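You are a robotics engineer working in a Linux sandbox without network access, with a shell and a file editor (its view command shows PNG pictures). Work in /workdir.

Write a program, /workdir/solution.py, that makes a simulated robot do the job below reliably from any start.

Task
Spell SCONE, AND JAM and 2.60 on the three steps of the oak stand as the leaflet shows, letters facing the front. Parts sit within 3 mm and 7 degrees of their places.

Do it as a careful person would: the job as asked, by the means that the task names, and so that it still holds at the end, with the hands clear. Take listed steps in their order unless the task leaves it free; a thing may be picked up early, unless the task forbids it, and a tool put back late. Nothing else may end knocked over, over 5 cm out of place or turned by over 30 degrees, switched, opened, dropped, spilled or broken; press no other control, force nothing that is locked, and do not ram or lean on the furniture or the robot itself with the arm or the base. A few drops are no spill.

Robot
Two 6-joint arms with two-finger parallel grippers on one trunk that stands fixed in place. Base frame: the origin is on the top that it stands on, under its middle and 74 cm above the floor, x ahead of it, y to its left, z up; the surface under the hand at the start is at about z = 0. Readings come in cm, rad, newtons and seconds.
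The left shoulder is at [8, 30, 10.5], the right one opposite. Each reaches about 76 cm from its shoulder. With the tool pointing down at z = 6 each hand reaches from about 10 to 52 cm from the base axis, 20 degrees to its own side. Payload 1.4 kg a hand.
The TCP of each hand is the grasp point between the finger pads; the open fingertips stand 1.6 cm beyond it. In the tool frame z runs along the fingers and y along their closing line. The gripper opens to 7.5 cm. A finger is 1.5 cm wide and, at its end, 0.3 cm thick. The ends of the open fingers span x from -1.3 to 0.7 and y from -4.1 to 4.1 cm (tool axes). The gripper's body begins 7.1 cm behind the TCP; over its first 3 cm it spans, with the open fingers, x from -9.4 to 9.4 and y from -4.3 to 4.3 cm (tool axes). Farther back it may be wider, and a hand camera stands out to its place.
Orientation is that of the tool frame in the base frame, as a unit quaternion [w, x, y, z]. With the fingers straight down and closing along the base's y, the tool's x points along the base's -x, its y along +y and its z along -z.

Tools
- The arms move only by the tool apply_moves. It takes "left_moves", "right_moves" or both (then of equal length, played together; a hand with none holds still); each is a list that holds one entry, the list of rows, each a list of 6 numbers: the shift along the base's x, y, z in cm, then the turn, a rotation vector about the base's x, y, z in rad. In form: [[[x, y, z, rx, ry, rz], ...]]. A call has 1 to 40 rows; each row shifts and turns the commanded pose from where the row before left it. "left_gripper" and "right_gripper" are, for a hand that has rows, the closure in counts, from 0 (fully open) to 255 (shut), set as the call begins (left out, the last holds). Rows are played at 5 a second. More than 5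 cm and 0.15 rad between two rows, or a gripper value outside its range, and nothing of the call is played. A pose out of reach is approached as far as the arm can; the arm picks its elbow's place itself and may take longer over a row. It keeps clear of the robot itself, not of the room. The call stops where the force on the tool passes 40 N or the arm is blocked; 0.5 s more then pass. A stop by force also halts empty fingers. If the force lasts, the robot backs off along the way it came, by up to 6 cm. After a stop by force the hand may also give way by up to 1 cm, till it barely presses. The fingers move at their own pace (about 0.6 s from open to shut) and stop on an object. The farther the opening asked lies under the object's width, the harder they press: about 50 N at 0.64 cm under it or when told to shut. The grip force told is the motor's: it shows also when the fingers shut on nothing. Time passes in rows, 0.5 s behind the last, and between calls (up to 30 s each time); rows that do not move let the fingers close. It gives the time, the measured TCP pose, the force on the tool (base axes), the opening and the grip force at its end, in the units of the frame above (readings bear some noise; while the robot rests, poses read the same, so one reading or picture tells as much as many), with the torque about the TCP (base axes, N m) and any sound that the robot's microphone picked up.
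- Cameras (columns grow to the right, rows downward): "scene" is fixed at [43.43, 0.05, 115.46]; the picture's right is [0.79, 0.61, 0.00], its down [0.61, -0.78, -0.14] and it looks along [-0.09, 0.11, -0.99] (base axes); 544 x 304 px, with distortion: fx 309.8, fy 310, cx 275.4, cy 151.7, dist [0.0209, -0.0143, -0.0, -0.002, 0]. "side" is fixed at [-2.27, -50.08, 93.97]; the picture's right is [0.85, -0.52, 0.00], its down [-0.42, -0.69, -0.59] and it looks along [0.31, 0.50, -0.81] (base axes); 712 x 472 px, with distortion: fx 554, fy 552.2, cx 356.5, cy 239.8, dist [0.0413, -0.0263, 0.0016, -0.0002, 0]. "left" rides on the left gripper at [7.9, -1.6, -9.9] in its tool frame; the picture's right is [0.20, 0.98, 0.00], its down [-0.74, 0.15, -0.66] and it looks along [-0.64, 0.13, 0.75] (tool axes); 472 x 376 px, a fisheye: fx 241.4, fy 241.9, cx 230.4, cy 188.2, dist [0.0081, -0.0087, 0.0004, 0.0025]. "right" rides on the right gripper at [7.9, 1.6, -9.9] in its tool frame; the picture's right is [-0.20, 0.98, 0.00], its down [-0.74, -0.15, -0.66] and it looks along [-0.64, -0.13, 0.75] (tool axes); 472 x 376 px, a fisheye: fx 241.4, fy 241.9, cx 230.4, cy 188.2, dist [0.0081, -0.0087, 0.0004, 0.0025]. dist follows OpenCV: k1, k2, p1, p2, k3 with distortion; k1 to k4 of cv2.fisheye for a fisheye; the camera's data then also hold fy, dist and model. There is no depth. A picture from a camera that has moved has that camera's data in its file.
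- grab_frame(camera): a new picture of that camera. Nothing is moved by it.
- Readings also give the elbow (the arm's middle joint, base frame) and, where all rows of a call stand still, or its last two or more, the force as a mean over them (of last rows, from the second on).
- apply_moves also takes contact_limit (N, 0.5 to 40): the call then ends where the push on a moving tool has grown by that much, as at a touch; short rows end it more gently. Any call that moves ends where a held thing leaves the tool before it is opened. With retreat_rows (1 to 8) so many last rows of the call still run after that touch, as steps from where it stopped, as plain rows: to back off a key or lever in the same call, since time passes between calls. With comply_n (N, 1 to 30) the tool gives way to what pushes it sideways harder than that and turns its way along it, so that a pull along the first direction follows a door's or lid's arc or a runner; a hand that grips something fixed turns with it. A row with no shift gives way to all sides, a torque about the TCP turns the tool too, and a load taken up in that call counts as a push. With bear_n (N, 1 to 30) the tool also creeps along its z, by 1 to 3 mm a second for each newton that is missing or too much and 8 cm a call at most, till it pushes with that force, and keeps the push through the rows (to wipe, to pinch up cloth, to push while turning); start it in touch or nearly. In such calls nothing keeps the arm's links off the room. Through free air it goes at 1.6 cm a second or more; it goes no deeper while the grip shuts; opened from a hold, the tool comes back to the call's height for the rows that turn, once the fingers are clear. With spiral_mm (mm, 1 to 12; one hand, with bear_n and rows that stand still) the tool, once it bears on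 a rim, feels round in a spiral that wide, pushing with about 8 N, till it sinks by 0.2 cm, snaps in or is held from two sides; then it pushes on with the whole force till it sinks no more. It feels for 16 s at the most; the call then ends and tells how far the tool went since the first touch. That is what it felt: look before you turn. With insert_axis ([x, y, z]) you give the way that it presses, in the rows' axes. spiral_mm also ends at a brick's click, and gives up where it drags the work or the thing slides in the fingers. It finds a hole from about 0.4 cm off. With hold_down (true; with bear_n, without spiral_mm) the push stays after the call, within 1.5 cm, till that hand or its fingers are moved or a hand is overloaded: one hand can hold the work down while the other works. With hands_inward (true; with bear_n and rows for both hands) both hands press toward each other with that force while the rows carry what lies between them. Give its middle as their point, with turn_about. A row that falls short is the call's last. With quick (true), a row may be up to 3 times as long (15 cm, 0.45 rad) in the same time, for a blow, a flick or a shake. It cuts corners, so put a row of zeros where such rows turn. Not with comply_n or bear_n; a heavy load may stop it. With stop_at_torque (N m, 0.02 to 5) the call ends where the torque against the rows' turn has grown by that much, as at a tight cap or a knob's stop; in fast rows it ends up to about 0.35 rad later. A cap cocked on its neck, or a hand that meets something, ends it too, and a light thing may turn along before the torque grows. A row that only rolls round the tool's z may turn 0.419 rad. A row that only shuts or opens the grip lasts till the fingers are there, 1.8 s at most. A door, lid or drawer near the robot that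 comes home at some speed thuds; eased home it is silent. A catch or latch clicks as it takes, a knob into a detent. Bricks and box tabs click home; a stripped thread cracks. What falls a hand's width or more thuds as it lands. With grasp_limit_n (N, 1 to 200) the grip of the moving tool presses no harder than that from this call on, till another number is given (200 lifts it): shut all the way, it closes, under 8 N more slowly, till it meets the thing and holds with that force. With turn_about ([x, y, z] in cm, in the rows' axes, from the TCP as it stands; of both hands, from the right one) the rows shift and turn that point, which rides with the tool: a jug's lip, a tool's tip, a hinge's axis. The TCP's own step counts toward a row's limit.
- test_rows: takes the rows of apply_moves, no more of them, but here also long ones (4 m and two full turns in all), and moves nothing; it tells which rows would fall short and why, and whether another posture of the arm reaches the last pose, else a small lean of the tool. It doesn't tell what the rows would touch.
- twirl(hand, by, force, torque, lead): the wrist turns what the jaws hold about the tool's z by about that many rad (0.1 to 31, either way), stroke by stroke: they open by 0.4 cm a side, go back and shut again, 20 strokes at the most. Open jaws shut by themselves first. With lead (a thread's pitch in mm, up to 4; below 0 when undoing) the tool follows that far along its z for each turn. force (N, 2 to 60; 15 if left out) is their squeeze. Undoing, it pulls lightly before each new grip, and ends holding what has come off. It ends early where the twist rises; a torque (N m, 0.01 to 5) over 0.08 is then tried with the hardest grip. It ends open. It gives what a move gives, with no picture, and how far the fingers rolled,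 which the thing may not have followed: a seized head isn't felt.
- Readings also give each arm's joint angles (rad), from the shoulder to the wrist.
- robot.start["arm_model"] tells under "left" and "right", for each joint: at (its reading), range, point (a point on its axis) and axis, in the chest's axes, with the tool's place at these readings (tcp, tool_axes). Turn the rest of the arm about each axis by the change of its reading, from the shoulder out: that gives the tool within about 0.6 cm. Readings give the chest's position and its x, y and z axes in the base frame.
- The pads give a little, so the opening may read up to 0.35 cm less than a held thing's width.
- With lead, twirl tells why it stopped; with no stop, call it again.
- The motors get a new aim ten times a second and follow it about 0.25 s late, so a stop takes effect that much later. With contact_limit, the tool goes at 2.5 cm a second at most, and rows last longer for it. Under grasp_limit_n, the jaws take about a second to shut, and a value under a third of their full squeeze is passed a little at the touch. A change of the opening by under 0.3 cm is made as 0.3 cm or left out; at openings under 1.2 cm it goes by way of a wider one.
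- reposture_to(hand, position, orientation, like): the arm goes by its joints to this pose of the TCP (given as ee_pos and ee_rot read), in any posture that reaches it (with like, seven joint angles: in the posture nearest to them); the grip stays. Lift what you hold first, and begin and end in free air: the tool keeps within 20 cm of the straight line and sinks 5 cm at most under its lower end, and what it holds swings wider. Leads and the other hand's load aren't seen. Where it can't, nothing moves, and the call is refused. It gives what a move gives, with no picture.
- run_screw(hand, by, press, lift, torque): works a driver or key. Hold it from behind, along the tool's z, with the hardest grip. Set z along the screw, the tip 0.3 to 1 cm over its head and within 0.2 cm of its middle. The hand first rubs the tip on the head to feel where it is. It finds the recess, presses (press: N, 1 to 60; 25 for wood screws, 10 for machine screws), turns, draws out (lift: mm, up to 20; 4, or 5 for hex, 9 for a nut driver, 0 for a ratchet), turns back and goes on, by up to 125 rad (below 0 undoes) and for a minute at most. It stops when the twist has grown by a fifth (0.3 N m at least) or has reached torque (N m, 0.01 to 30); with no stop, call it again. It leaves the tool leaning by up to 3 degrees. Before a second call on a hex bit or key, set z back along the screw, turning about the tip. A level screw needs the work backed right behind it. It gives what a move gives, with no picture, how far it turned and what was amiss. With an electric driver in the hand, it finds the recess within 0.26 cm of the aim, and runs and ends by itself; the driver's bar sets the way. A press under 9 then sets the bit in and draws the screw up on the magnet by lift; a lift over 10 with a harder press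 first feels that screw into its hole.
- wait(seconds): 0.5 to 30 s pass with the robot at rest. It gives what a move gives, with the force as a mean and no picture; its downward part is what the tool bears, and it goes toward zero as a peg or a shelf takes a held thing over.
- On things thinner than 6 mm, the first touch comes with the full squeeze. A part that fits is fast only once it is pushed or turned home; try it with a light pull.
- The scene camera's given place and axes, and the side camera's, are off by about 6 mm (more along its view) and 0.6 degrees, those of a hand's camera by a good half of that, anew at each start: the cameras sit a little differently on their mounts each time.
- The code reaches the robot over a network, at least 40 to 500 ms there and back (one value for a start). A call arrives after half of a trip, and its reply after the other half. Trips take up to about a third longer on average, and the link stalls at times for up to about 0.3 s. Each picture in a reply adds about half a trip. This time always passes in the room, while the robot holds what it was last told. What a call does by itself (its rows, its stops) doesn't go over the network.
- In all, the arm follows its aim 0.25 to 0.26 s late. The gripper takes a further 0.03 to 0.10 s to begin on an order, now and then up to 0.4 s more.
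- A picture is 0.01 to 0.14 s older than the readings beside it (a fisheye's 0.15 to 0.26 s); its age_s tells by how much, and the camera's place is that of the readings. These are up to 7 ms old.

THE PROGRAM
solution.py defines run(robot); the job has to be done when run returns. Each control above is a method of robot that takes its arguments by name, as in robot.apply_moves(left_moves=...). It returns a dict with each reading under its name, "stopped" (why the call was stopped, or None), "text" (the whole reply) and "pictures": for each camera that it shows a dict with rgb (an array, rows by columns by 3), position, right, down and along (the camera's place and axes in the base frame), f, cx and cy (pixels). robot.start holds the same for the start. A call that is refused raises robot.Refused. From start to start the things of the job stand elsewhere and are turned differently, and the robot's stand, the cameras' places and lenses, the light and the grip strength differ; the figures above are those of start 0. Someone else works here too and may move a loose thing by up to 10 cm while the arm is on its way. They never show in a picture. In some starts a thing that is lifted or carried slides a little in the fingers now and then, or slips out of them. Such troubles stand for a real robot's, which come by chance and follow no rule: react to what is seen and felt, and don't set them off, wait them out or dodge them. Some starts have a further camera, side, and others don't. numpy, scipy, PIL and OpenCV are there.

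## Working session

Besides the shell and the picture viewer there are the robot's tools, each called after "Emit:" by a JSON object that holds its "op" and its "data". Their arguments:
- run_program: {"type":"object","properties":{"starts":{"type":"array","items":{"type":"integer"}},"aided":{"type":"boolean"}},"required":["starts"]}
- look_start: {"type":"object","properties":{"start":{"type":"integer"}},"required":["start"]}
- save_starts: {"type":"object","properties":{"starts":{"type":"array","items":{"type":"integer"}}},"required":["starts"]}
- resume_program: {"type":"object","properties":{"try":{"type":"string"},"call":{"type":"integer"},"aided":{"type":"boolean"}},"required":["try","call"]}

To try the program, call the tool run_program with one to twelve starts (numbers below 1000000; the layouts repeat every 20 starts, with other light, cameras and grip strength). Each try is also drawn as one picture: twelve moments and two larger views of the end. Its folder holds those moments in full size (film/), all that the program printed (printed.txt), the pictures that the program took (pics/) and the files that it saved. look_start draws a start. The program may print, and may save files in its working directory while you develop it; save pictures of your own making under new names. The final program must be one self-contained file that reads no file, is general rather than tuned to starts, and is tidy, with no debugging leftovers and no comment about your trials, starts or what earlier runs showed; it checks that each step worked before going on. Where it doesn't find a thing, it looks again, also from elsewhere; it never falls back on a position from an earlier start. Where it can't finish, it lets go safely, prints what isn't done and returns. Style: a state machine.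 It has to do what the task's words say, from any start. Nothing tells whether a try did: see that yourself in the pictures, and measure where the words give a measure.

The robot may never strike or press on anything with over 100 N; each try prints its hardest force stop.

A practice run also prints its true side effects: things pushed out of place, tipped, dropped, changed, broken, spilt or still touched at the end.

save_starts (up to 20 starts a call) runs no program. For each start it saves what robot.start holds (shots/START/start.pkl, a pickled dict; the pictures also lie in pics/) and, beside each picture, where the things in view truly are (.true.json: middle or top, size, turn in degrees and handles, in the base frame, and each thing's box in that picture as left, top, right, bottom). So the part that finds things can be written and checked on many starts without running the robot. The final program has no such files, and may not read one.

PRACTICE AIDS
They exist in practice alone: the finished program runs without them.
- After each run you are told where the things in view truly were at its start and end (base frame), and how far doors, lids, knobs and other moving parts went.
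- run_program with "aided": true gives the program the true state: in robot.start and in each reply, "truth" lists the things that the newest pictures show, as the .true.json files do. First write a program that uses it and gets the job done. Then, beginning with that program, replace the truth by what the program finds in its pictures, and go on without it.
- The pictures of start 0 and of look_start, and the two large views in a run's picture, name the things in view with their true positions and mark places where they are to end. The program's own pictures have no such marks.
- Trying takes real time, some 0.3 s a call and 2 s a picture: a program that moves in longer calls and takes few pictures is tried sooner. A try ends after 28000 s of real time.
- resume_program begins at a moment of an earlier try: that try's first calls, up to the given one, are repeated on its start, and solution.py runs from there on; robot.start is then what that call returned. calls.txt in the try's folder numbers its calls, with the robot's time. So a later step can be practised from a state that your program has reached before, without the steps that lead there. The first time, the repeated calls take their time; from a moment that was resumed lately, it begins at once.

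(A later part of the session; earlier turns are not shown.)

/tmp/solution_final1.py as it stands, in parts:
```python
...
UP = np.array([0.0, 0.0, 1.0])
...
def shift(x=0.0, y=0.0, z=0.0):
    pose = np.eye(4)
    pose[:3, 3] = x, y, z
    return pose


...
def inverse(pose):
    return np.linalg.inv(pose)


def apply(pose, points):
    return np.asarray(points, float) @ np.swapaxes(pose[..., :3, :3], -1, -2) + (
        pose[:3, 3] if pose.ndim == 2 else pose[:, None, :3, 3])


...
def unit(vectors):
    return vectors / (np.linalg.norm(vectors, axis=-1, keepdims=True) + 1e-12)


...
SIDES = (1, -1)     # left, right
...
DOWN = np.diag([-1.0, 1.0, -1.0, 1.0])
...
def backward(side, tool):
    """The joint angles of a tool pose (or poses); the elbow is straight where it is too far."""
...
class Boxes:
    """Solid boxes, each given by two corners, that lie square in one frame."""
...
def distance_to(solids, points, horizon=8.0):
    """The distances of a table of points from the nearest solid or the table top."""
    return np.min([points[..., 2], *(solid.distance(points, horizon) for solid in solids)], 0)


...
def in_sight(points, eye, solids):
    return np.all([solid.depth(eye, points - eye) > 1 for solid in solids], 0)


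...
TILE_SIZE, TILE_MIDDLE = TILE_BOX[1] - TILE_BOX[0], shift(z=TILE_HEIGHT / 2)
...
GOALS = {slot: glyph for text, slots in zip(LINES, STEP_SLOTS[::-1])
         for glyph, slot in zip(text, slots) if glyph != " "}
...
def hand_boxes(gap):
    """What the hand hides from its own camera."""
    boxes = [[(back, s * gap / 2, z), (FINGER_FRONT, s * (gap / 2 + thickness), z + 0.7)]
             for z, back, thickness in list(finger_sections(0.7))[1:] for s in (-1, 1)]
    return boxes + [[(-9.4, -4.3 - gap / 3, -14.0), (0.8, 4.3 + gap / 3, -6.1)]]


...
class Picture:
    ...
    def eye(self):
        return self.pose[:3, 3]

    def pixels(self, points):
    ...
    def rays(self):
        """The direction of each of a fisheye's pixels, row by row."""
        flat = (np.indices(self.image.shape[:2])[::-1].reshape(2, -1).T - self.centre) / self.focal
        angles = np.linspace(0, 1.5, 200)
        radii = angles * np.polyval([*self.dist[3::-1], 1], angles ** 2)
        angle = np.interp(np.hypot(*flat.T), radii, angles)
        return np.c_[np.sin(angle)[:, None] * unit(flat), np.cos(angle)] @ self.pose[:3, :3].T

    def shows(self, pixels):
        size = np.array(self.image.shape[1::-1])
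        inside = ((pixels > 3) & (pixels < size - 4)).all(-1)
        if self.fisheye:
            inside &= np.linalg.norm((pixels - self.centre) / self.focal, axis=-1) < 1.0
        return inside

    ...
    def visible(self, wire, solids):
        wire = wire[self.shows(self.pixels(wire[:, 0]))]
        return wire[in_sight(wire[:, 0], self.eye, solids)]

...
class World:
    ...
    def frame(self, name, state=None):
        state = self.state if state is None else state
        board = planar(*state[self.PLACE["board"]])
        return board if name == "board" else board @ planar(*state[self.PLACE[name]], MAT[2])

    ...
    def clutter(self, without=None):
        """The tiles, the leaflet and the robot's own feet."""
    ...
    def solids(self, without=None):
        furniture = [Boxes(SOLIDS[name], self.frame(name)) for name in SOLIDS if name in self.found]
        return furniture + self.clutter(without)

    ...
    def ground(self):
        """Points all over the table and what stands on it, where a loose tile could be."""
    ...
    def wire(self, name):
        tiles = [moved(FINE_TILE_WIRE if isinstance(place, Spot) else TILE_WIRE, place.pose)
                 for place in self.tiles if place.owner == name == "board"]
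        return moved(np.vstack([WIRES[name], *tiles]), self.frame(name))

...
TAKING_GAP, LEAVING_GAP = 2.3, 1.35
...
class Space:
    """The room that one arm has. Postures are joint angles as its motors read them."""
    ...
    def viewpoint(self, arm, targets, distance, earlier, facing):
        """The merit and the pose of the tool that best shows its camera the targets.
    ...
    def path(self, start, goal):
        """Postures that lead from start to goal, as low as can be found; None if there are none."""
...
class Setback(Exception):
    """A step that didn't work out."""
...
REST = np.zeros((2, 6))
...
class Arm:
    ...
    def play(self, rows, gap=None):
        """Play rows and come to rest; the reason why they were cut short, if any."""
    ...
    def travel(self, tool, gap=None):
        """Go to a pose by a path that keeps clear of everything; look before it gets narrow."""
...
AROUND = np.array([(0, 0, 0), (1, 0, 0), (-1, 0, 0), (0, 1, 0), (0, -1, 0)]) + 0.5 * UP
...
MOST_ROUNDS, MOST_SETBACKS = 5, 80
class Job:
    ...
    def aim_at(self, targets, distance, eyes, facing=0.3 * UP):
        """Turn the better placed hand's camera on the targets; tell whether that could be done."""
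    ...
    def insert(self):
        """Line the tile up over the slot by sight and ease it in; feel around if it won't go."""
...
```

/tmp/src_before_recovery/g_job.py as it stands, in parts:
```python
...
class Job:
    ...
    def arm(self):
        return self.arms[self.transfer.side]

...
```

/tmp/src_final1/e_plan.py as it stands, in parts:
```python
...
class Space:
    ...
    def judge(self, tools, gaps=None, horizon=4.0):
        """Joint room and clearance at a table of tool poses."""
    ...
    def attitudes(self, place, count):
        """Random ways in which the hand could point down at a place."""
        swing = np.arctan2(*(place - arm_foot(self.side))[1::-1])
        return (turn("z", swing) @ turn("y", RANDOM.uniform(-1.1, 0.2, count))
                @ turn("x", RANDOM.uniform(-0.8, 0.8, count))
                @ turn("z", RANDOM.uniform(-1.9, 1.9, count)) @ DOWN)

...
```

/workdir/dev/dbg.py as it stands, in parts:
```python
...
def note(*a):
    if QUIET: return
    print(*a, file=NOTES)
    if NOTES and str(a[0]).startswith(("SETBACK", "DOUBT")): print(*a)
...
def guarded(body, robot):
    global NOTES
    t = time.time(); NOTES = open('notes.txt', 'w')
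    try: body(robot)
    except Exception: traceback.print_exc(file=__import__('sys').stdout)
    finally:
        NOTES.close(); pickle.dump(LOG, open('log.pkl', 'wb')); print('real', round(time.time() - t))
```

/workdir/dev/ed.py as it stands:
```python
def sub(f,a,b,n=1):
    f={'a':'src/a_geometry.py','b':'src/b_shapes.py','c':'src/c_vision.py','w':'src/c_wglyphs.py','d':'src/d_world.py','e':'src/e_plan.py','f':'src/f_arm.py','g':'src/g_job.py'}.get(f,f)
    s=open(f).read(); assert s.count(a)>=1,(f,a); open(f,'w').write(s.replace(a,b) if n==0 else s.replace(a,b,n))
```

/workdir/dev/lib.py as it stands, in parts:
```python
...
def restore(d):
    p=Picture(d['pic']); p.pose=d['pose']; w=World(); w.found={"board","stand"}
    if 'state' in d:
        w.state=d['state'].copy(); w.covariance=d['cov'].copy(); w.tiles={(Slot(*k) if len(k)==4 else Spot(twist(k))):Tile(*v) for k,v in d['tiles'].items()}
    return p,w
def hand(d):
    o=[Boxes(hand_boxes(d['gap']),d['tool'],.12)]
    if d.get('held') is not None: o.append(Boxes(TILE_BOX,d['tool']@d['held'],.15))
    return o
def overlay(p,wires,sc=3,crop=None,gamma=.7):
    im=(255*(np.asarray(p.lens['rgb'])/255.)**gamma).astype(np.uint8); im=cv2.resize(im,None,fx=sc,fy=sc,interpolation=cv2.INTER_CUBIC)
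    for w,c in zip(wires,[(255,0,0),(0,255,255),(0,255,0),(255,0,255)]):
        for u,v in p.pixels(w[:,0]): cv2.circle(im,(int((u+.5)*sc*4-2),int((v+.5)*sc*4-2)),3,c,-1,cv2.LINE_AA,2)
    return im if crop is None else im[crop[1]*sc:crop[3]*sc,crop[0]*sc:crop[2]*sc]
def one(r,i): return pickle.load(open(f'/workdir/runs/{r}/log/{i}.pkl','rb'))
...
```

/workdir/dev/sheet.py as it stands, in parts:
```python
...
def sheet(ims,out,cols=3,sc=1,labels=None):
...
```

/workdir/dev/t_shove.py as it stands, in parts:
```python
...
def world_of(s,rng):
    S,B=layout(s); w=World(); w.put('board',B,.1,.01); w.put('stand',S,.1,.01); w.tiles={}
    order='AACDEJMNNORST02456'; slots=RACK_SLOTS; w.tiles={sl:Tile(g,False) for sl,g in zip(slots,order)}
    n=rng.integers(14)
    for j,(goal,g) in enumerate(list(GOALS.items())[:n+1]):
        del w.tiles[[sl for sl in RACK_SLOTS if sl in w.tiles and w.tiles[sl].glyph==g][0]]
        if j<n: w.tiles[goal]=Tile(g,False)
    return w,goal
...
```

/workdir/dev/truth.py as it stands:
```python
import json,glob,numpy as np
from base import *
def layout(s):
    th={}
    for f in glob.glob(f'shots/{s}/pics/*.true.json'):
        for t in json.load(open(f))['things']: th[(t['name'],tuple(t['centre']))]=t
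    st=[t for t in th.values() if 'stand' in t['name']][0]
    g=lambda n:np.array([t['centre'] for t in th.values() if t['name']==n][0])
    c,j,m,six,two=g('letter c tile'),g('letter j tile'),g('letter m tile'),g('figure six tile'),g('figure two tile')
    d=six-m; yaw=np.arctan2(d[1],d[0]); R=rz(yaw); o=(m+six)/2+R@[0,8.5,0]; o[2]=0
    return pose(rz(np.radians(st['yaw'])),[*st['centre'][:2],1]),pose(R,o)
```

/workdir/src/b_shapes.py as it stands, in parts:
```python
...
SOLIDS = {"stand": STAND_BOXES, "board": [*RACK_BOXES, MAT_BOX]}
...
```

```bash
cd /workdir; sed -n 91,135p runs/031_start1006/notes.txt | cut -c1-170; python3 - <<'E'
import sys; sys.path.insert(0,'dev')
from lib import *
ims=[];lab=[]
for i in range(13,20):
    d=one('031_start1006',i); p,w=restore(d)
    sol=w.solids()+hand(d)
    ims.append(overlay(p,[p.visible(w.wire(n),sol) for n in SOLIDS],1,None,.9)); lab.append(str(i))
sheet(ims,'v/a.png',4,1,lab)
E
sed -n 140,240p src/b_shapes.py
```

```text
STATE search
   path 0
  > 15 rows t=359.7 gap=2.29 F=[ 0.   0.5 -0.4]   [ 19.413 -52.382  22.103]
   arrival 0.43
   path 0
  > 15 rows t=363.4 gap=2.31 F=[-0.9 -0.2 -0.5] {'left_gripper': 176}  [40.313 22.477 10.186]
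   arrival 0.13
   board n=434 share=0.77 doubt=0.4 [ 0.005  0.008 -0.001 -0.304 -0.032  0.081]
  [pic 13 glance]
   examine [46.368 12.61   2.118]
   path 0
  > 9 rows t=366.7 gap=2.31 F=[-0.7  0.9 -0.2] {'left_gripper': 176}  [46.001 15.517  9.979]
   arrival 0.12
   board n=364 share=0.74 doubt=0.4 [-0.003 -0.004 -0.002  0.061 -0.322 -0.085]
  [pic 14 glance]
   path 2
  > 33 rows t=375.0 gap=2.31 F=[-1.2  0.5 -0.6] {'left_gripper': 176}  [49.059 13.463  9.779]
   arrival 0.26
  [pic 15 glance]
   path 0
  > 11 rows t=378.4 gap=2.31 F=[ 1.5 -0.1  0.4] {'left_gripper': 176}  [50.402 12.858  9.683]
   arrival 0.31
  [pic 16 glance]
   path 0
  > 4 rows t=380.4 gap=2.31 F=[-0.7  0.9 -0.1] {'left_gripper': 176}  [48.084 12.81  10.688]
   arrival 0.41
  [pic 17 glance]
   path 0
  > 8 rows t=383.2 gap=2.31 F=[-0.3  0.  -0.3] {'left_gripper': 176}  [47.016 12.906 10.685]
   arrival 0.2
   stand n=61 share=0.81 doubt=0.5 [-0.003  0.003 -0.004 -0.15  -0.045 -0.016]
   board n=58 share=0.65 doubt=0.1 [ 0.005 -0.009  0.002  0.156  0.094  0.148]
  [pic 18 glance]
   options [25.196 24.143]
   find [13.804 41.689] None [45.764 12.854  2.6  ] [-1.  0.  0.]
   readings [(0.1, 'C'), (0.25, 'C')]
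   path 0
  > 27 rows t=394.0 gap=2.31 F=[-0.4  0.7 -0.8] {'left_gripper': 176}  [39.044 16.679 10.846]
   arrival 0.17
   stand n=159 share=0.61 doubt=0.5 [-0.008  0.003 -0.004 -0.291 -0.116  0.415]
   board n=354 share=0.57 doubt=0.1 [ 0.001  0.002  0.002 -0.098  0.111  0.002]
  [pic 19 glance]
   readings [(0.1, 'C'), (0.25, 'C'), (0.99, 'C'), (0.51, 'A')]
FOUND C None [-11.406  10.138   2.6  ] [-1.  0. -0.]
STATE choose


def stand_wire():
    lines = [mouth_wire(slot) for slot in itertools.chain(*STEP_SLOTS)]
    outline, level = [], 0.0
    for y, z in STEPS:
        outline += [(y, level), (y, z)]
        level = z
    outline += [(STAND_BACK, level), (STAND_BACK, 0.0)]
    for before, corner in zip(np.roll(outline, 1, 0), outline):
        lines.append(line((-STAND_HALF, *corner), (STAND_HALF, *corner), 1.2))
        lines += [line((x, *before), (x, *corner)) for x in (-STAND_HALF, STAND_HALF)]
    (left, _, low), (right, y, high) = SIGN_BOX
    sign = [(left, y, low), (right, y, low), (right, y, high), (left, y, high)]
    return np.vstack(lines + [line(a, b, 1.0) for a, b in zip(np.roll(sign, 1, 0), sign)])


def board_wire():
    x, y, z = MAT
    rim = [line((2 - x, s * y, z), (x - 2, s * y, z), 1.5) for s in (-1, 1)]
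    rim += [line((s * x, 2 - y, z), (s * x, y - 2, z), 1.5) for s in (-1, 1)]
    return np.vstack(rim + [box_wire(*box) for box in RACK_BOXES])


WIRES = {"stand": stand_wire(), "board": board_wire()}
MAT_BOX = [(-MAT[0], -MAT[1], 0), MAT]
SOLIDS = {"stand": STAND_BOXES, "board": [*RACK_BOXES, MAT_BOX]}

# A finger in tool axes: at each z, the x of its slanting back edge and its thickness.
FINGER = np.array([(1.55, -0.42, 0.28), (0.5, -1.38, 0.48), (-1.1, -2.54, 0.76),
                   (-2.0, -3.19, 1.12), (-3.5, -4.3, 1.75), (-4.9, -9.4, 2.34), (-6.3, -9.4, 2.34)])
FINGER_FRONT, FULL_GAP = 0.6, 7.5
PAD = np.array([0.0, 0.0, 1.1])     # the middle of the fingertips' pads
FINGERTIP = np.array([0.1, 0.0, FINGER[0, 0]])


def finger_sections(spacing):
    zs = np.arange(FINGER[0, 0], FINGER[-1, 0], -spacing)
    return zip(zs, *(np.interp(-zs, -FINGER[:, 0], FINGER[:, k]) for k in (1, 2)))


def finger_wire(gap):
    lines = []
    for s in (-1, 1):
        outer = [(FINGER_FRONT, s * (gap / 2 + t), z) for z, _, t in FINGER[:6]]
        back = [(x, s * gap / 2, z) for z, x, _ in FINGER[:5]]
        lines += [line(a, b, 0.25, (0, -s, 0), 0.05) for a, b in itertools.pairwise(outer)]
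        lines += [line(a, b, 0.35, (1, 0, 0), 0.05) for a, b in itertools.pairwise(back)]
        tip = [(FINGER_FRONT, s * (gap / 2 + t), FINGER[0, 0]) for t in (-0.03, 0.12)]
        lines.append(line(*tip, 0.04, (0, 0, -1), 0.0))
    return np.vstack(lines)


def hand_boxes(gap):
    """What the hand hides from its own camera."""
    boxes = [[(back, s * gap / 2, z), (FINGER_FRONT, s * (gap / 2 + thickness), z + 0.7)]
             for z, back, thickness in list(finger_sections(0.7))[1:] for s in (-1, 1)]
    return boxes + [[(-9.4, -4.3 - gap / 3, -14.0), (0.8, 4.3 + gap / 3, -6.1)]]


def hand_points(side, gap):
    """Points on the skin of the fingers, the gripper, its motor and its camera, in tool axes."""
    points = []
    for z, back, thickness in finger_sections(0.45):
        for s in (-1, 1):
            points += [(x, s * (gap / 2 + thickness), z)
                       for x in np.linspace(back, FINGER_FRONT, 2 + int(-back / 2.5))]
            points += [(x, s * gap / 2, z) for x in (back, FINGER_FRONT) if z > -2]
    for x, y in itertools.product(np.linspace(-9.4, 0.8, 9), np.linspace(-1, 1, 7)):
        points.append((x, 3.7 * y, -6.3))
        if abs(y) == 1 or abs(x + 4.3) > 5:
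            points += [(x, 4.3 * y, z) for z in (-7.1, -8.6)]
    points += [(-4.4 + 3.3 * np.cos(a), 3.3 * np.sin(a), z)
               for z in (-10.5, -13.0) for a in np.arange(8) * np.pi / 4]
    camera = [(8.7, -9.5), (10.1, -10.9), (8.7, -12.3), (8.0, -10.2), (9.4, -10.2),
              *np.linspace((7.3, -10.9), (0.5, -11.4), 8)]
    return np.array(points + [(x, y - 1.8 * side, z) for x, z in camera for y in (-1.1, 0, 1.1)])


def motor_rim(chain):
    """For each posture's chain, points round the far end of the wrist's motor."""
    axis, up = unit(chain[4] - chain[3]), unit(chain[2] - chain[3])
    ring = [(9.0, 3.3 * np.cos(a), 3.3 * np.sin(a)) for a in np.arange(12) * np.pi / 6]
    return chain[3][:, None] + ring @ np.stack([axis, up, np.cross(axis, up)], 1)


def arm_boxes(side, joints):
    """Boxes round an arm, from its foot to its hand."""
    tool, chain = forward(side, joints)
    nodes = [arm_foot(side) * (1, 1, 0), *chain, apply(tool, (0, 0, -9)), apply(tool, (0, 0, -4))]
    return [(p - 5.5, p + 5.5) for a, b in itertools.pairwise(nodes) for p in np.linspace(a, b, 4)]


# The robot's trunk and its arms' feet, with the berth that it gives them.
ROBOT_BODY = [[(-30, -7.5, 0), (5.5, 7.5, 80)],
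              *([(1, y - 11, 0), (10.8, y + 11, 6)] for y in (-30, 30))]
# The leaflet leans somewhere in this box behind the board's left half.
LEAFLET_BOX = [(-62, 0, -12), (8, 25, 42)]
LEAFLET_ON_BOARD = shift(y=16.0) @ turn("x", -25 * DEGREE)
```

View /workdir/v/a.png

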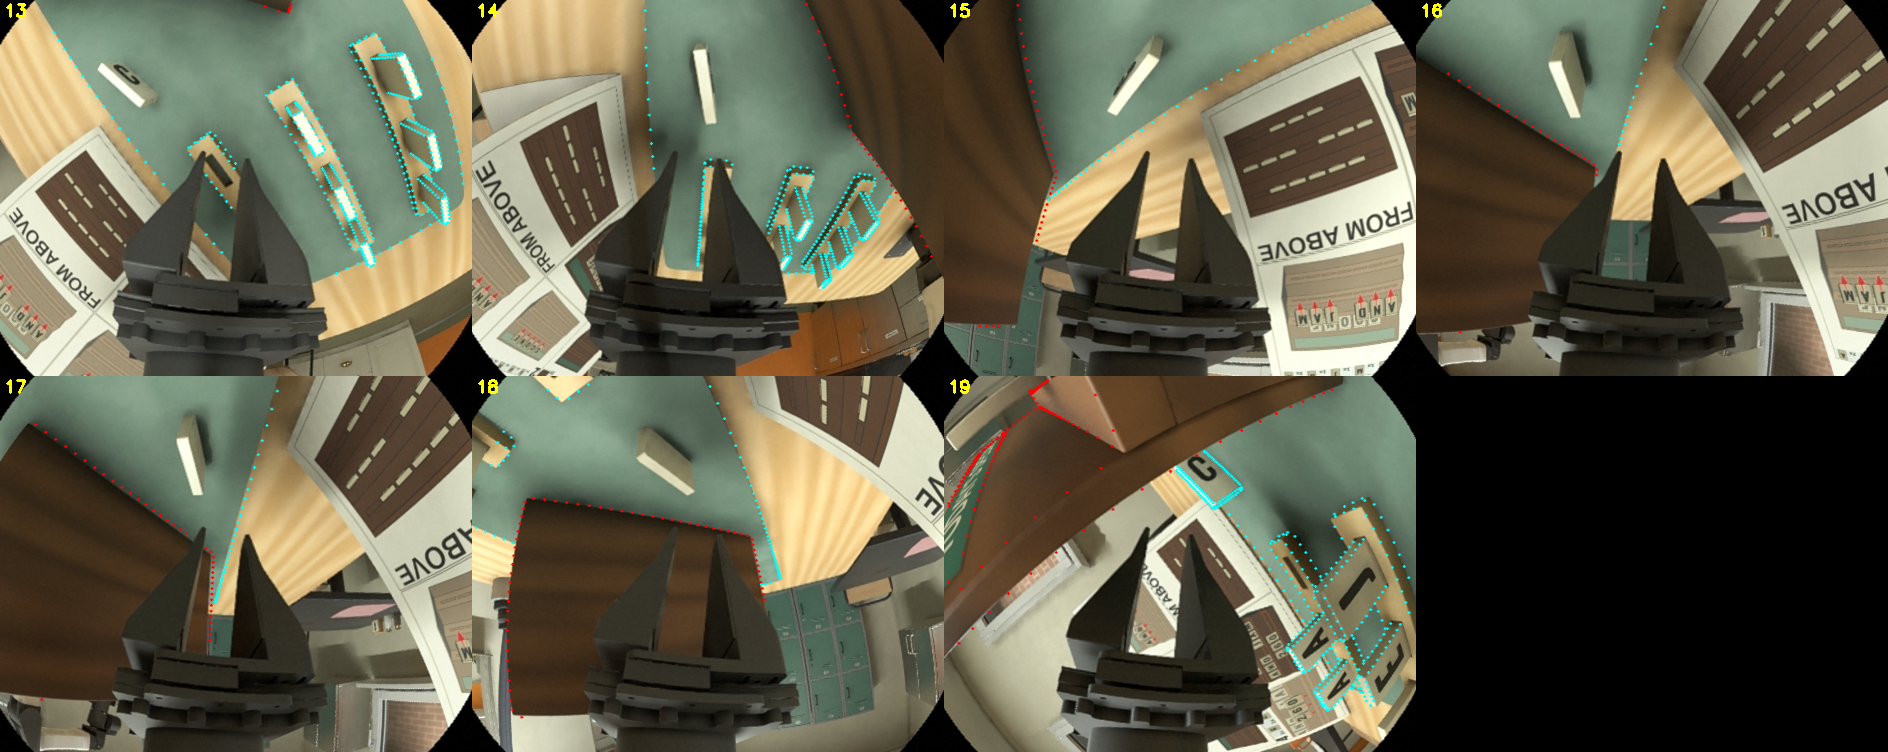

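```bash
cd /workdir; for r in runs/028_start608 runs/029_start100*; do echo $r $(stat -c %y $r/calls.txt $r/solution.py | cut -c12-19); done; cat dev/t_view2.py; grep -n "def visible" -A14 src/c_vision.py; grep -n "def shows" -A10 src/c_vision.py; grep -n CLEAR_VIEW src/*.py; cat dev/ed.py
```

```text
runs/028_start608 00:00:00 16:13:34
runs/029_start1000 00:00:00 16:32:25
runs/029_start1001 00:00:00 16:33:02
runs/029_start1002 00:00:00 16:32:24
runs/029_start1003 00:00:00 16:32:44
runs/029_start1004 00:00:00 16:33:03
runs/029_start1005 00:00:00 16:32:24
runs/029_start1006 00:00:00 16:32:45
runs/029_start1007 00:00:00 16:32:44
runs/029_start1008 00:00:00 16:32:25
runs/029_start1009 00:00:00 16:32:45
import sys; sys.path.insert(0,'dev')
from t_shove import *
class A: pass
rng=np.random.default_rng(0); d=one('024_start511',8); p,_=restore(d); res={}
for k in range(60):
    s=rng.integers(20); w,goal=world_of(s,rng)
    xy=[(-47.5,-6),(47.5,-6),(-15,-20),(15,-20),(52,-18),(-30,-24)][k%6]; place=apply(w.frame('board'),[(*xy,1)])[0]
    w.hazards.append(Boxes([place - (2, 2, 3), place + (2, 2, 3.5)])); eyes=[]
    for j in range(3):
        opts=[]
        for side in SIDES:
            a=A(); a.side=side; a.mount=d['mount'].copy()
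            if side!=d['side']: M=np.diag([1,-1,1,1.]); a.mount=M@a.mount@np.diag([-1,1,1,1.])
            a.joints=backward(side,shift(35,side*20,20)@DOWN)
            m,t=Space(w,side,TAKING_GAP).viewpoint(a,place+AROUND,18,eyes,.3*UP); opts.append((m,t,a))
        m,t,a=max(opts,key=lambda o:o[0])
        if t is None: res.setdefault(xy,[]).append((0,0)); continue
        p.pose=t@a.mount; nov=min([1]+[np.linalg.norm(unit(place-p.eye)-unit(place-e)) for e in eyes]); eyes.append(p.eye.copy())
        n=max(len(p.visible(w.wire(n),w.solids()+[Boxes(hand_boxes(2.3),t,.12)])) for n in SOLIDS); res.setdefault(xy,[]).append((n,nov))
for xy,r in res.items(): r=np.array(r); print(xy,'landmarks',np.percentile(r[:,0],[0,10,50]),'nov',r[:,1].reshape(-1,3).mean(0))
76:    def visible(self, wire, solids):
77-        wire = wire[self.shows(self.pixels(wire[:, 0]))]
78-        return wire[in_sight(wire[:, 0], self.eye, solids)]
79-
80-    def find_edges(self, wire, reach):
81-        """For each sample: its pixel, its normal, the way to the best edge, that edge's weight."""
82-        at = self.pixels(wire[:, 0])
83-        along = unit(self.pixels(wire[:, 0] + 0.02 * wire[:, 1]) - at)
84-        normal = along[:, ::-1] * (-1, 1)
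85-        dark = np.sign(((self.pixels(wire[:, 0] + 0.02 * wire[:, 2]) - at) * normal).sum(1))
86-        dark = (dark * wire[:, 2].any(1))[:, None]
87-        ways = np.arange(-reach - 1, reach + 1.01, 0.5)
88-        across = at[:, None] + ways[:, None] * normal[:, None]
89-        profile = sum(self.sample(across + s * along[:, None]) for s in (-1.5, 0, 1.5)) / 3
90-        change = profile[:, 2:] - profile[:, :-2]
63:    def shows(self, pixels):
64-        size = np.array(self.image.shape[1::-1])
65-        inside = ((pixels > 3) & (pixels < size - 4)).all(-1)
66-        if self.fisheye:
67-            inside &= np.linalg.norm((pixels - self.centre) / self.focal, axis=-1) < 1.0
68-        return inside
69-
70-    def sample(self, pixels, layer=None):
71-        """The image (or a layer of its size) at a table of pixels."""
72-        pixels = np.clip(pixels, -1e4, 1e4).astype(np.float32)
73-        return cv2.remap(self.image if layer is None else layer, pixels[..., 0], pixels[..., 1],
src/e_plan.py:53:CLEAR_VIEW = np.array([-0.3, 0.0, 1.0])     # the way a hand's camera looks past the fingertips
src/e_plan.py:213:        ahead = unit(tools[:, :3, :3] @ CLEAR_VIEW)
def sub(f,a,b,n=1):
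    f={'a':'src/a_geometry.py','b':'src/b_shapes.py','c':'src/c_vision.py','w':'src/c_wglyphs.py','d':'src/d_world.py','e':'src/e_plan.py','f':'src/f_arm.py','g':'src/g_job.py'}.get(f,f)
    s=open(f).read(); assert s.count(a)>=1,(f,a); open(f,'w').write(s.replace(a,b) if n==0 else s.replace(a,b,n))
```

```bash
cd /workdir; export OMP_NUM_THREADS=1 OPENBLAS_NUM_THREADS=1; sed -n 1,25p dev/t_shove.py; cat > dev/t_view3.py <<'E'
import sys; sys.path.insert(0,'dev')
from t_shove import *
class A: pass
rng=np.random.default_rng(0); d=one('031_start1006',14); p,_=restore(d); res={}; t0=time.time(); calls=0
for k in range(120):
    s=rng.integers(20); w,goal=world_of(s,rng); kind=['behind','behind','anywhere','far'][k%4]
    g=w.ground()
    if kind=='behind':
        q=apply(inverse(w.frame('stand')),g); b=apply(inverse(w.frame('board')),g); g=g[(q[:,1]>9.5)&(q[:,1]<18)&(np.abs(q[:,0])<18)&(b[:,1]<20)]
    else:
        b=apply(inverse(w.frame('board')),g); inside=(np.abs(b[:,0])<44)&(np.abs(b[:,1])<17); g=g[inside if kind=='anywhere' else ~inside&(g[:,0]>14)&(np.abs(b[:,0])<50)&(b[:,1]<19)]
    place=g[rng.integers(len(g))]+.6*UP
    w.hazards.append(Boxes([place - (2, 2, 3), place + (2, 2, 3.5)])); eyes=[]; J={side:backward(side,shift(35,side*20,20)@DOWN) for side in SIDES}
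    for j in range(3):
        opts=[]
        for side in SIDES:
            a=A(); a.side=side; a.mount=d['mount'].copy()
            if side!=d['side']: M=np.diag([1,-1,1,1.]); a.mount=M@a.mount@np.diag([-1,1,1,1.])
            a.joints=J[side]; calls+=1
            m,t=Space(w,side,TAKING_GAP).viewpoint(a,place+AROUND,18,eyes,.3*UP); opts.append((m,t,a))
        m,t,a=max(opts,key=lambda o:o[0])
        if t is None: res.setdefault(kind,[]).append((0,0,0,0)); continue
        J[a.side]=backward(a.side,t)
        p.pose=t@a.mount; nov=min([1]+[np.linalg.norm(unit(place-p.eye)-unit(place-e)) for e in eyes]); eyes.append(p.eye.copy())
        sol=w.solids()+[Boxes(hand_boxes(2.3),t,.12)]
        n=max(len(p.visible(w.wire(n),sol)) for n in SOLIDS); T=place+AROUND
        res.setdefault(kind,[]).append((n,nov,(in_sight(T,p.eye,sol)&p.shows(p.pixels(T))).mean(),np.linalg.norm(place-p.eye)))
for kind,r in res.items(): r=np.array(r); print(kind,len(r),'blind %.2f  <70 %.2f'%((r[:,0]<40).mean(),(r[:,0]<70).mean()),'landmarks',np.percentile(r[:,0],[0,10,50]),'nov',r[:,1].reshape(-1,3).mean(0),'seen %.2f dist %.1f'%(r[:,2].mean(),r[:,3].mean()))
print('s per call',(time.time()-t0)/calls)
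E
python3 dev/t_view3.py
```

```text
import sys,os; sys.path.insert(0,'dev')
from lib import *
import lib; lib.QUIET=True
from truth import layout
def world_of(s,rng):
    S,B=layout(s); w=World(); w.put('board',B,.1,.01); w.put('stand',S,.1,.01); w.tiles={}
    order='AACDEJMNNORST02456'; slots=RACK_SLOTS; w.tiles={sl:Tile(g,False) for sl,g in zip(slots,order)}
    n=rng.integers(14)
    for j,(goal,g) in enumerate(list(GOALS.items())[:n+1]):
        del w.tiles[[sl for sl in RACK_SLOTS if sl in w.tiles and w.tiles[sl].glyph==g][0]]
        if j<n: w.tiles[goal]=Tile(g,False)
    return w,goal
def graspable(w,spot): return any(np.isfinite(Space(w,side,without=spot).costs(Stop(spot,False),ALL_GRIPS[0],True)).any() for side in SIDES)
if __name__=='__main__':
  rng=np.random.default_rng(int(sys.argv[1])); n=bad=0; t0=time.time()
  while time.time()-t0<280:
    s=rng.integers(20); w,goal=world_of(s,rng)
    for _ in range(8):
        m=resting(turn('z',rng.uniform(0,6.3))@RESTING[rng.choice([1,3,3])],rng.uniform(-30,30),rng.uniform(-14,14),1.0); spot=Spot(m@inverse(TILE_MIDDLE))
        if distance_to(w.solids(),apply(w.seat(spot)@TILE_MIDDLE,FINE_SKIN[0])[None]).min()<-.01: continue
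        n+=1; w.tiles[spot]=Tile('A',False); out=[]
        for k in range(6):
            if graspable(w,spot): out.append('ok'); break
            t=time.time(); merit,side,tools,_=Router(w,goal,Stop(spot,False),[]).best_shove()
            if merit==np.inf: out.append('NO SHOVE'); breakTraceback (most recent call last):
  File "/workdir/dev/t_view3.py", line 12, in <module>
    place=g[rng.integers(len(g))]+.6*UP
            ~~~~~~~~~~~~^^^^^^^^
  File "numpy/random/_generator.pyx", line 677, in numpy.random._generator.Generator.integers
  File "numpy/random/_bounded_integers.pyx", line 1334, in numpy.random._bounded_integers._rand_int64
ValueError: high <= 0
```

```bash
cd /workdir; export OMP_NUM_THREADS=1 OPENBLAS_NUM_THREADS=1; sed -i 's/    place=g\[rng.integers(len(g))\]+.6\*UP/    if not len(g): continue\n    place=g[rng.integers(len(g))]+.6*UP/' dev/t_view3.py; python3 dev/t_view3.py
python3 - <<'E'
import sys; sys.path.insert(0,'dev')
from ed import sub
sub('e','''        tools, rays, solids = tools[free], rays[free], self.world.solids()
        seen = [(in_sight(targets, eye, solids) & (unit(targets - eye) @ way > 0.8)).mean()
                for eye, way in zip(eyes[free], ahead[free])]
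        novelty = np.min([np.full(len(rays), 0.7), *(
            np.linalg.norm(rays - unit(middle - eye), axis=1) for eye in earlier)], 0)
        landmarks = np.vstack([self.world.wire(name)[::10, 0] for name in SOLIDS])
        _, down, along = unit(apply(inverse(tools @ arm.mount), landmarks)).T
        bearings = ((along > 0.72) & (np.abs(down) < 0.55)).sum(0).clip(max=20) / 20
''','''        tools, rays, eyes, ahead = tools[free], rays[free], eyes[free], ahead[free]
        landmarks = np.vstack([self.world.wire(name)[::5, 0] for name in SOLIDS])
        points, solids = np.vstack([targets, landmarks]), self.world.solids()
        plain = np.array([in_sight(points, eye, solids) for eye in eyes]).T
        central = (unit(targets[:, None] - eyes) * ahead).sum(2) > 0.8
        seen = (plain[:len(targets)] & central).mean(0)
        right, down, along = unit(apply(inverse(tools @ arm.mount), landmarks)).T
        framed = (along > 0.6) & (down > -0.6) & (down < np.abs(right).clip(max=0.6) - 0.1)
        bearings = (plain[len(targets):] & framed).sum(0).clip(max=24) / 24
        novelty = np.min([np.full(len(rays), 0.7), *(
            np.linalg.norm(rays - unit(middle - eye), axis=1) for eye in earlier)], 0)
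''')
E
python3 dev/t_view3.py
```

```text
behind 180 blind 0.05  <70 0.12 landmarks [ 21.   65.8 183.5] nov [1.    0.788 0.708] seen 1.00 dist 20.5
anywhere 90 blind 0.02  <70 0.02 landmarks [ 27.  208.8 312.5] nov [1.    0.769 0.617] seen 0.98 dist 19.0
s per call 0.09646478273250439
behind 180 blind 0.01  <70 0.01 landmarks [ 28.  117.8 188. ] nov [1.    0.796 0.658] seen 1.00 dist 21.0
anywhere 90 blind 0.00  <70 0.00 landmarks [ 76.  167.6 308.5] nov [1.    0.76  0.659] seen 0.98 dist 19.1
s per call 0.10626053545210097
```

```bash
cd /workdir; export OMP_NUM_THREADS=1 OPENBLAS_NUM_THREADS=1; cat > dev/t_cover.py <<'E'
import sys; sys.path.insert(0,'dev')
from t_shove import *
class A: pass
rng=np.random.default_rng(0); d=one('031_start1006',14); p,_=restore(d)
def ground(self,least):
    grid = list(itertools.product(range(-54, 55, 3), range(-33, 25, 3), [0]))
    grid = apply(self.frame("board"), grid)
    sky = np.array([35.0, 0.0, 1000.0])
    depth = np.min([solid.depth(sky, grid - sky) for solid in self.solids()], 0).clip(max=1)
    points = sky + (grid - sky) * depth[:, None] + 0.6 * UP
    return points[distance_to(self.clutter(), points[None])[0] > least]
least=float(sys.argv[1]); res=[]; blind=[]
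for k in range(14):
    s=rng.integers(20); w,goal=world_of(s,rng); ALL=ground(w,.5); G=ground(w,least)
    if k==0: print(len(ALL),len(G),G[:,2].min())
    clue=np.array([rng.uniform(25,47),rng.uniform(-35,35),rng.uniform(8,25)])
    apart = np.linalg.norm(G[:, None, :2] - G[:, :2], axis=2); chance = np.exp(-np.linalg.norm((G - clue)[:, :2], axis=1) / 6) + 0.003
    J={side:backward(side,shift(35,side*20,20)@DOWN) for side in SIDES}; eyes=[]; first=np.full(len(ALL),99); cur=1
    for j in range(20):
        focus = apart[(np.exp(-(apart / 6) ** 2) @ chance).argmax()] < 8; opts=[]
        for side in SIDES:
            a=A(); a.side=side; a.mount=d['mount'].copy()
            if side!=d['side']: M=np.diag([1,-1,1,1.]); a.mount=M@a.mount@np.diag([-1,1,1,1.])
            a.joints=J[side]; m,t=Space(w,side,TAKING_GAP).viewpoint(a,G[focus],25,eyes,.3*UP); opts.append((m+.3*(side==cur),t,a))
        m,t,a=max(opts,key=lambda o:o[0]); chance[focus]*=.5
        if t is None: blind.append(1); continue
        cur=a.side; J[cur]=backward(cur,t); p.pose=t@a.mount; eyes=[p.eye.copy()]; sol=w.solids()+[Boxes(hand_boxes(2.3),t,.12)]
        blind.append(max(len(p.visible(w.wire(n),sol)) for n in SOLIDS)<40)
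        if blind[-1]: continue
        sees=lambda P: in_sight(P,p.eye,sol)&p.shows(p.pixels(P))&(np.linalg.norm(P-p.eye,axis=1)<38)
        chance[sees(G)&sees(G+2.5*UP)]*=.1; ok=sees(ALL)&sees(ALL+2.5*UP); first[ok]=np.minimum(first[ok],j)
    r=np.linalg.norm((ALL-clue)[:,:2],axis=1); bare=(ALL[:,2]<.7)&(ALL[:,0]>11)
    res.append([[ (first[m&(r<25)]<n).mean() for n in (3,6,10,20)]+[(first[m]<20).mean()] for m in (ALL[:,2]>.7,bare)])
print(least,'blind %.2f'%np.mean(blind)); print(np.mean(res,0))
E
python3 dev/t_cover.py 0.7 & python3 dev/t_cover.py 0.5; wait
```

```text
656 656 0.6
0.5 blind 0.00
[[0.8   0.967 0.992 0.999 0.974]
 [0.612 0.927 0.997 1.    0.952]]
656 241 1.5699999990010611
0.7 blind 0.00
[[0.849 0.972 0.978 0.982 0.863]
 [0.307 0.475 0.536 0.616 0.7  ]]
```

```bash
cd /workdir; export OMP_NUM_THREADS=1 OPENBLAS_NUM_THREADS=1; python3 - <<'E'
import sys; sys.path.insert(0,'dev')
from ed import sub
sub('d','return points[distance_to(self.clutter(), points[None])[0] > 0.7]','return points[distance_to(self.clutter(), points[None])[0] > 0.5]')
sub('g','''        view = self.aim_at(targets, distance, eyes, facing) and self.arm.view()
        return [view] if view else []
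''','''        for _ in range(2):
            view = self.aim_at(targets, distance, eyes, facing) and self.arm.view()
            if view:
                return [view]
            eyes.append((self.arm.tool @ self.arm.mount)[:3, 3])
        return []
''')
sub('g','''        for _ in range(5):
            if len(views) < 3:''','''        for _ in range(4):
            if len(views) < 3:''')
E
grep -n "ground()" src/*.py; python3 dev/t_view3.py; cat dev/x_drop3.py
```

```text
src/g_job.py:174:        ground, examined, views = world.ground(), [], []
behind 180 blind 0.02  <70 0.04 landmarks [ 33.   97.8 179. ] nov [1.    0.8   0.652] seen 1.00 dist 20.3
anywhere 90 blind 0.00  <70 0.00 landmarks [103.  160.4 281.5] nov [1.    0.743 0.681] seen 0.98 dist 18.6
far 90 blind 0.00  <70 0.01 landmarks [ 65.  133.9 227. ] nov [1.    0.707 0.656] seen 1.00 dist 18.8
s per call 0.10239675243695577


class DropJob(Job):
    dropped = ()

    def carry(self):
        arm = self.arm
        if self.goal not in self.dropped:
            self.dropped += (self.goal,)
            self.plan_docking()
            space = arm.space(); steps = space.path(arm.joints, arm.eased(space.standoff(self.hand_at(FREE), self.world.seat(*self.transfer.target))))
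            rows = arm.rows_through(space.paced(steps)); k = RNG.integers(1, len(rows) - 1)
            if not arm.play(rows[:k]): arm.play(rows[k:k + 2], gap=1.6)
            note("LOST (test)", self.glyph, arm.tool[:3, 3])
            raise Setback("test drop")
        return super().carry()


def run(robot):
    global RNG, MOST_SETBACKS
    RNG = np.random.default_rng(int(abs(robot.start["left_ee_pos"][0]) * 1000 + robot.start["pictures"]["left"]["f"] * 100))
    slots = list(GOALS)
    for k in RNG.permutation(len(slots))[3:]: del GOALS[slots[k]]
    MOST_SETBACKS = 10
    print(list(GOALS.values()))
    guarded(lambda r: DropJob(r).run(), robot)
```

```bash
cd /workdir; cat > dev/x_bare.py <<'E'


class BareJob(Job):
    dropped, misled = (), ()

    def carry(self):
        arm, world = self.arm, self.world
        if self.goal in self.dropped: return super().carry()
        self.dropped += (self.goal,)
        space, count = arm.space(), 4000
        if len(self.dropped) == 2:
            spots = apply(world.frame("stand"), RNG.uniform((-17, 13, 4), (17, 19, 8), (count, 3)))
            fine = np.abs(apply(inverse(world.frame("board")), spots)[:, 1]) < 13
        else:
            local = RNG.uniform((-49, -21, 4), (49, 10, 7), (count, 3))
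            spots = apply(world.frame("board"), local)
            fine = (np.abs(local[:, 0]) > 45.5) | (local[:, 1] < -18.5)
        tools = space.attitudes(np.array([30.0, 25.0 * arm.side, 5.0]), count)
        tools[:, :3, 3] = spots - (tools @ arm.held @ TILE_MIDDLE)[:, :3, 3]
        room, clearance = space.judge(tools)
        ok = fine & (room > 0.08) & (clearance > 1.0) & (spots[:, 1] * arm.side > 0)
        if not ok.any(): return super().carry()
        arm.travel(tools[ok][0])
        arm.play(REST, gap=2.0)
        note("LOST (test)", self.glyph, spots[ok][0])
        raise Setback("dropped on purpose")

    def search(self):
        if self.goal not in self.misled and self.clue is not None:
            self.misled += (self.goal,)
            way = RNG.uniform(0, 6.3)
            self.clue = self.clue + (10 * np.cos(way), 10 * np.sin(way), 6)
        return super().search()


def run(robot):
    global RNG
    RNG = np.random.default_rng(int(abs(robot.start["left_ee_pos"][0]) * 1000 + robot.start["pictures"]["left"]["f"] * 100))
    items = [(s, g) for s, g in GOALS.items()]
    GOALS.clear(); GOALS.update(items[k] for k in RNG.permutation(len(items))[:3])
    globals().update(MOST_ROUNDS=2, MOST_SETBACKS=14)
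    print(list(GOALS.values()))
    guarded(lambda r: BareJob(r).run(), robot)
E
grep -n "def attitudes" -A16 src/e_plan.py; dev/build.sh dev/x_bare.py
```

```text
180:    def attitudes(self, place, count):
181-        """Random ways in which the hand could point down at a place."""
182-        swing = np.arctan2(*(place - arm_foot(self.side))[1::-1])
183-        return (turn("z", swing) @ turn("y", RANDOM.uniform(-1.1, 0.2, count))
184-                @ turn("x", RANDOM.uniform(-0.8, 0.8, count))
185-                @ turn("z", RANDOM.uniform(-1.9, 1.9, count)) @ DOWN)
186-
187-    def shove(self, tile, way, count=1000):
188-        """The cost and the course of the shut fingers that push a loose tile a little this way."""
189-        middle = (tile @ TILE_MIDDLE)[:3, 3]
190-        starts = (middle + RANDOM.normal(0, (0.9, 0.9, 0.1), (count, 1, 3))
191-                  - way * RANDOM.uniform(1.2, 4.2, (count, 1, 1)))
192-        tools = self.attitudes(middle, count)[:, None].repeat(4, 1)
193-        tips = starts + [2 * UP, (0, 0, 0), 2 * way, 4 * way]
194-        tools[..., :3, 3] = tips - tools[..., :3, :3] @ FINGERTIP
195-        room, clearance = self.judge(tools, horizon=1.0)
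196-        above, beside, midway = (
```

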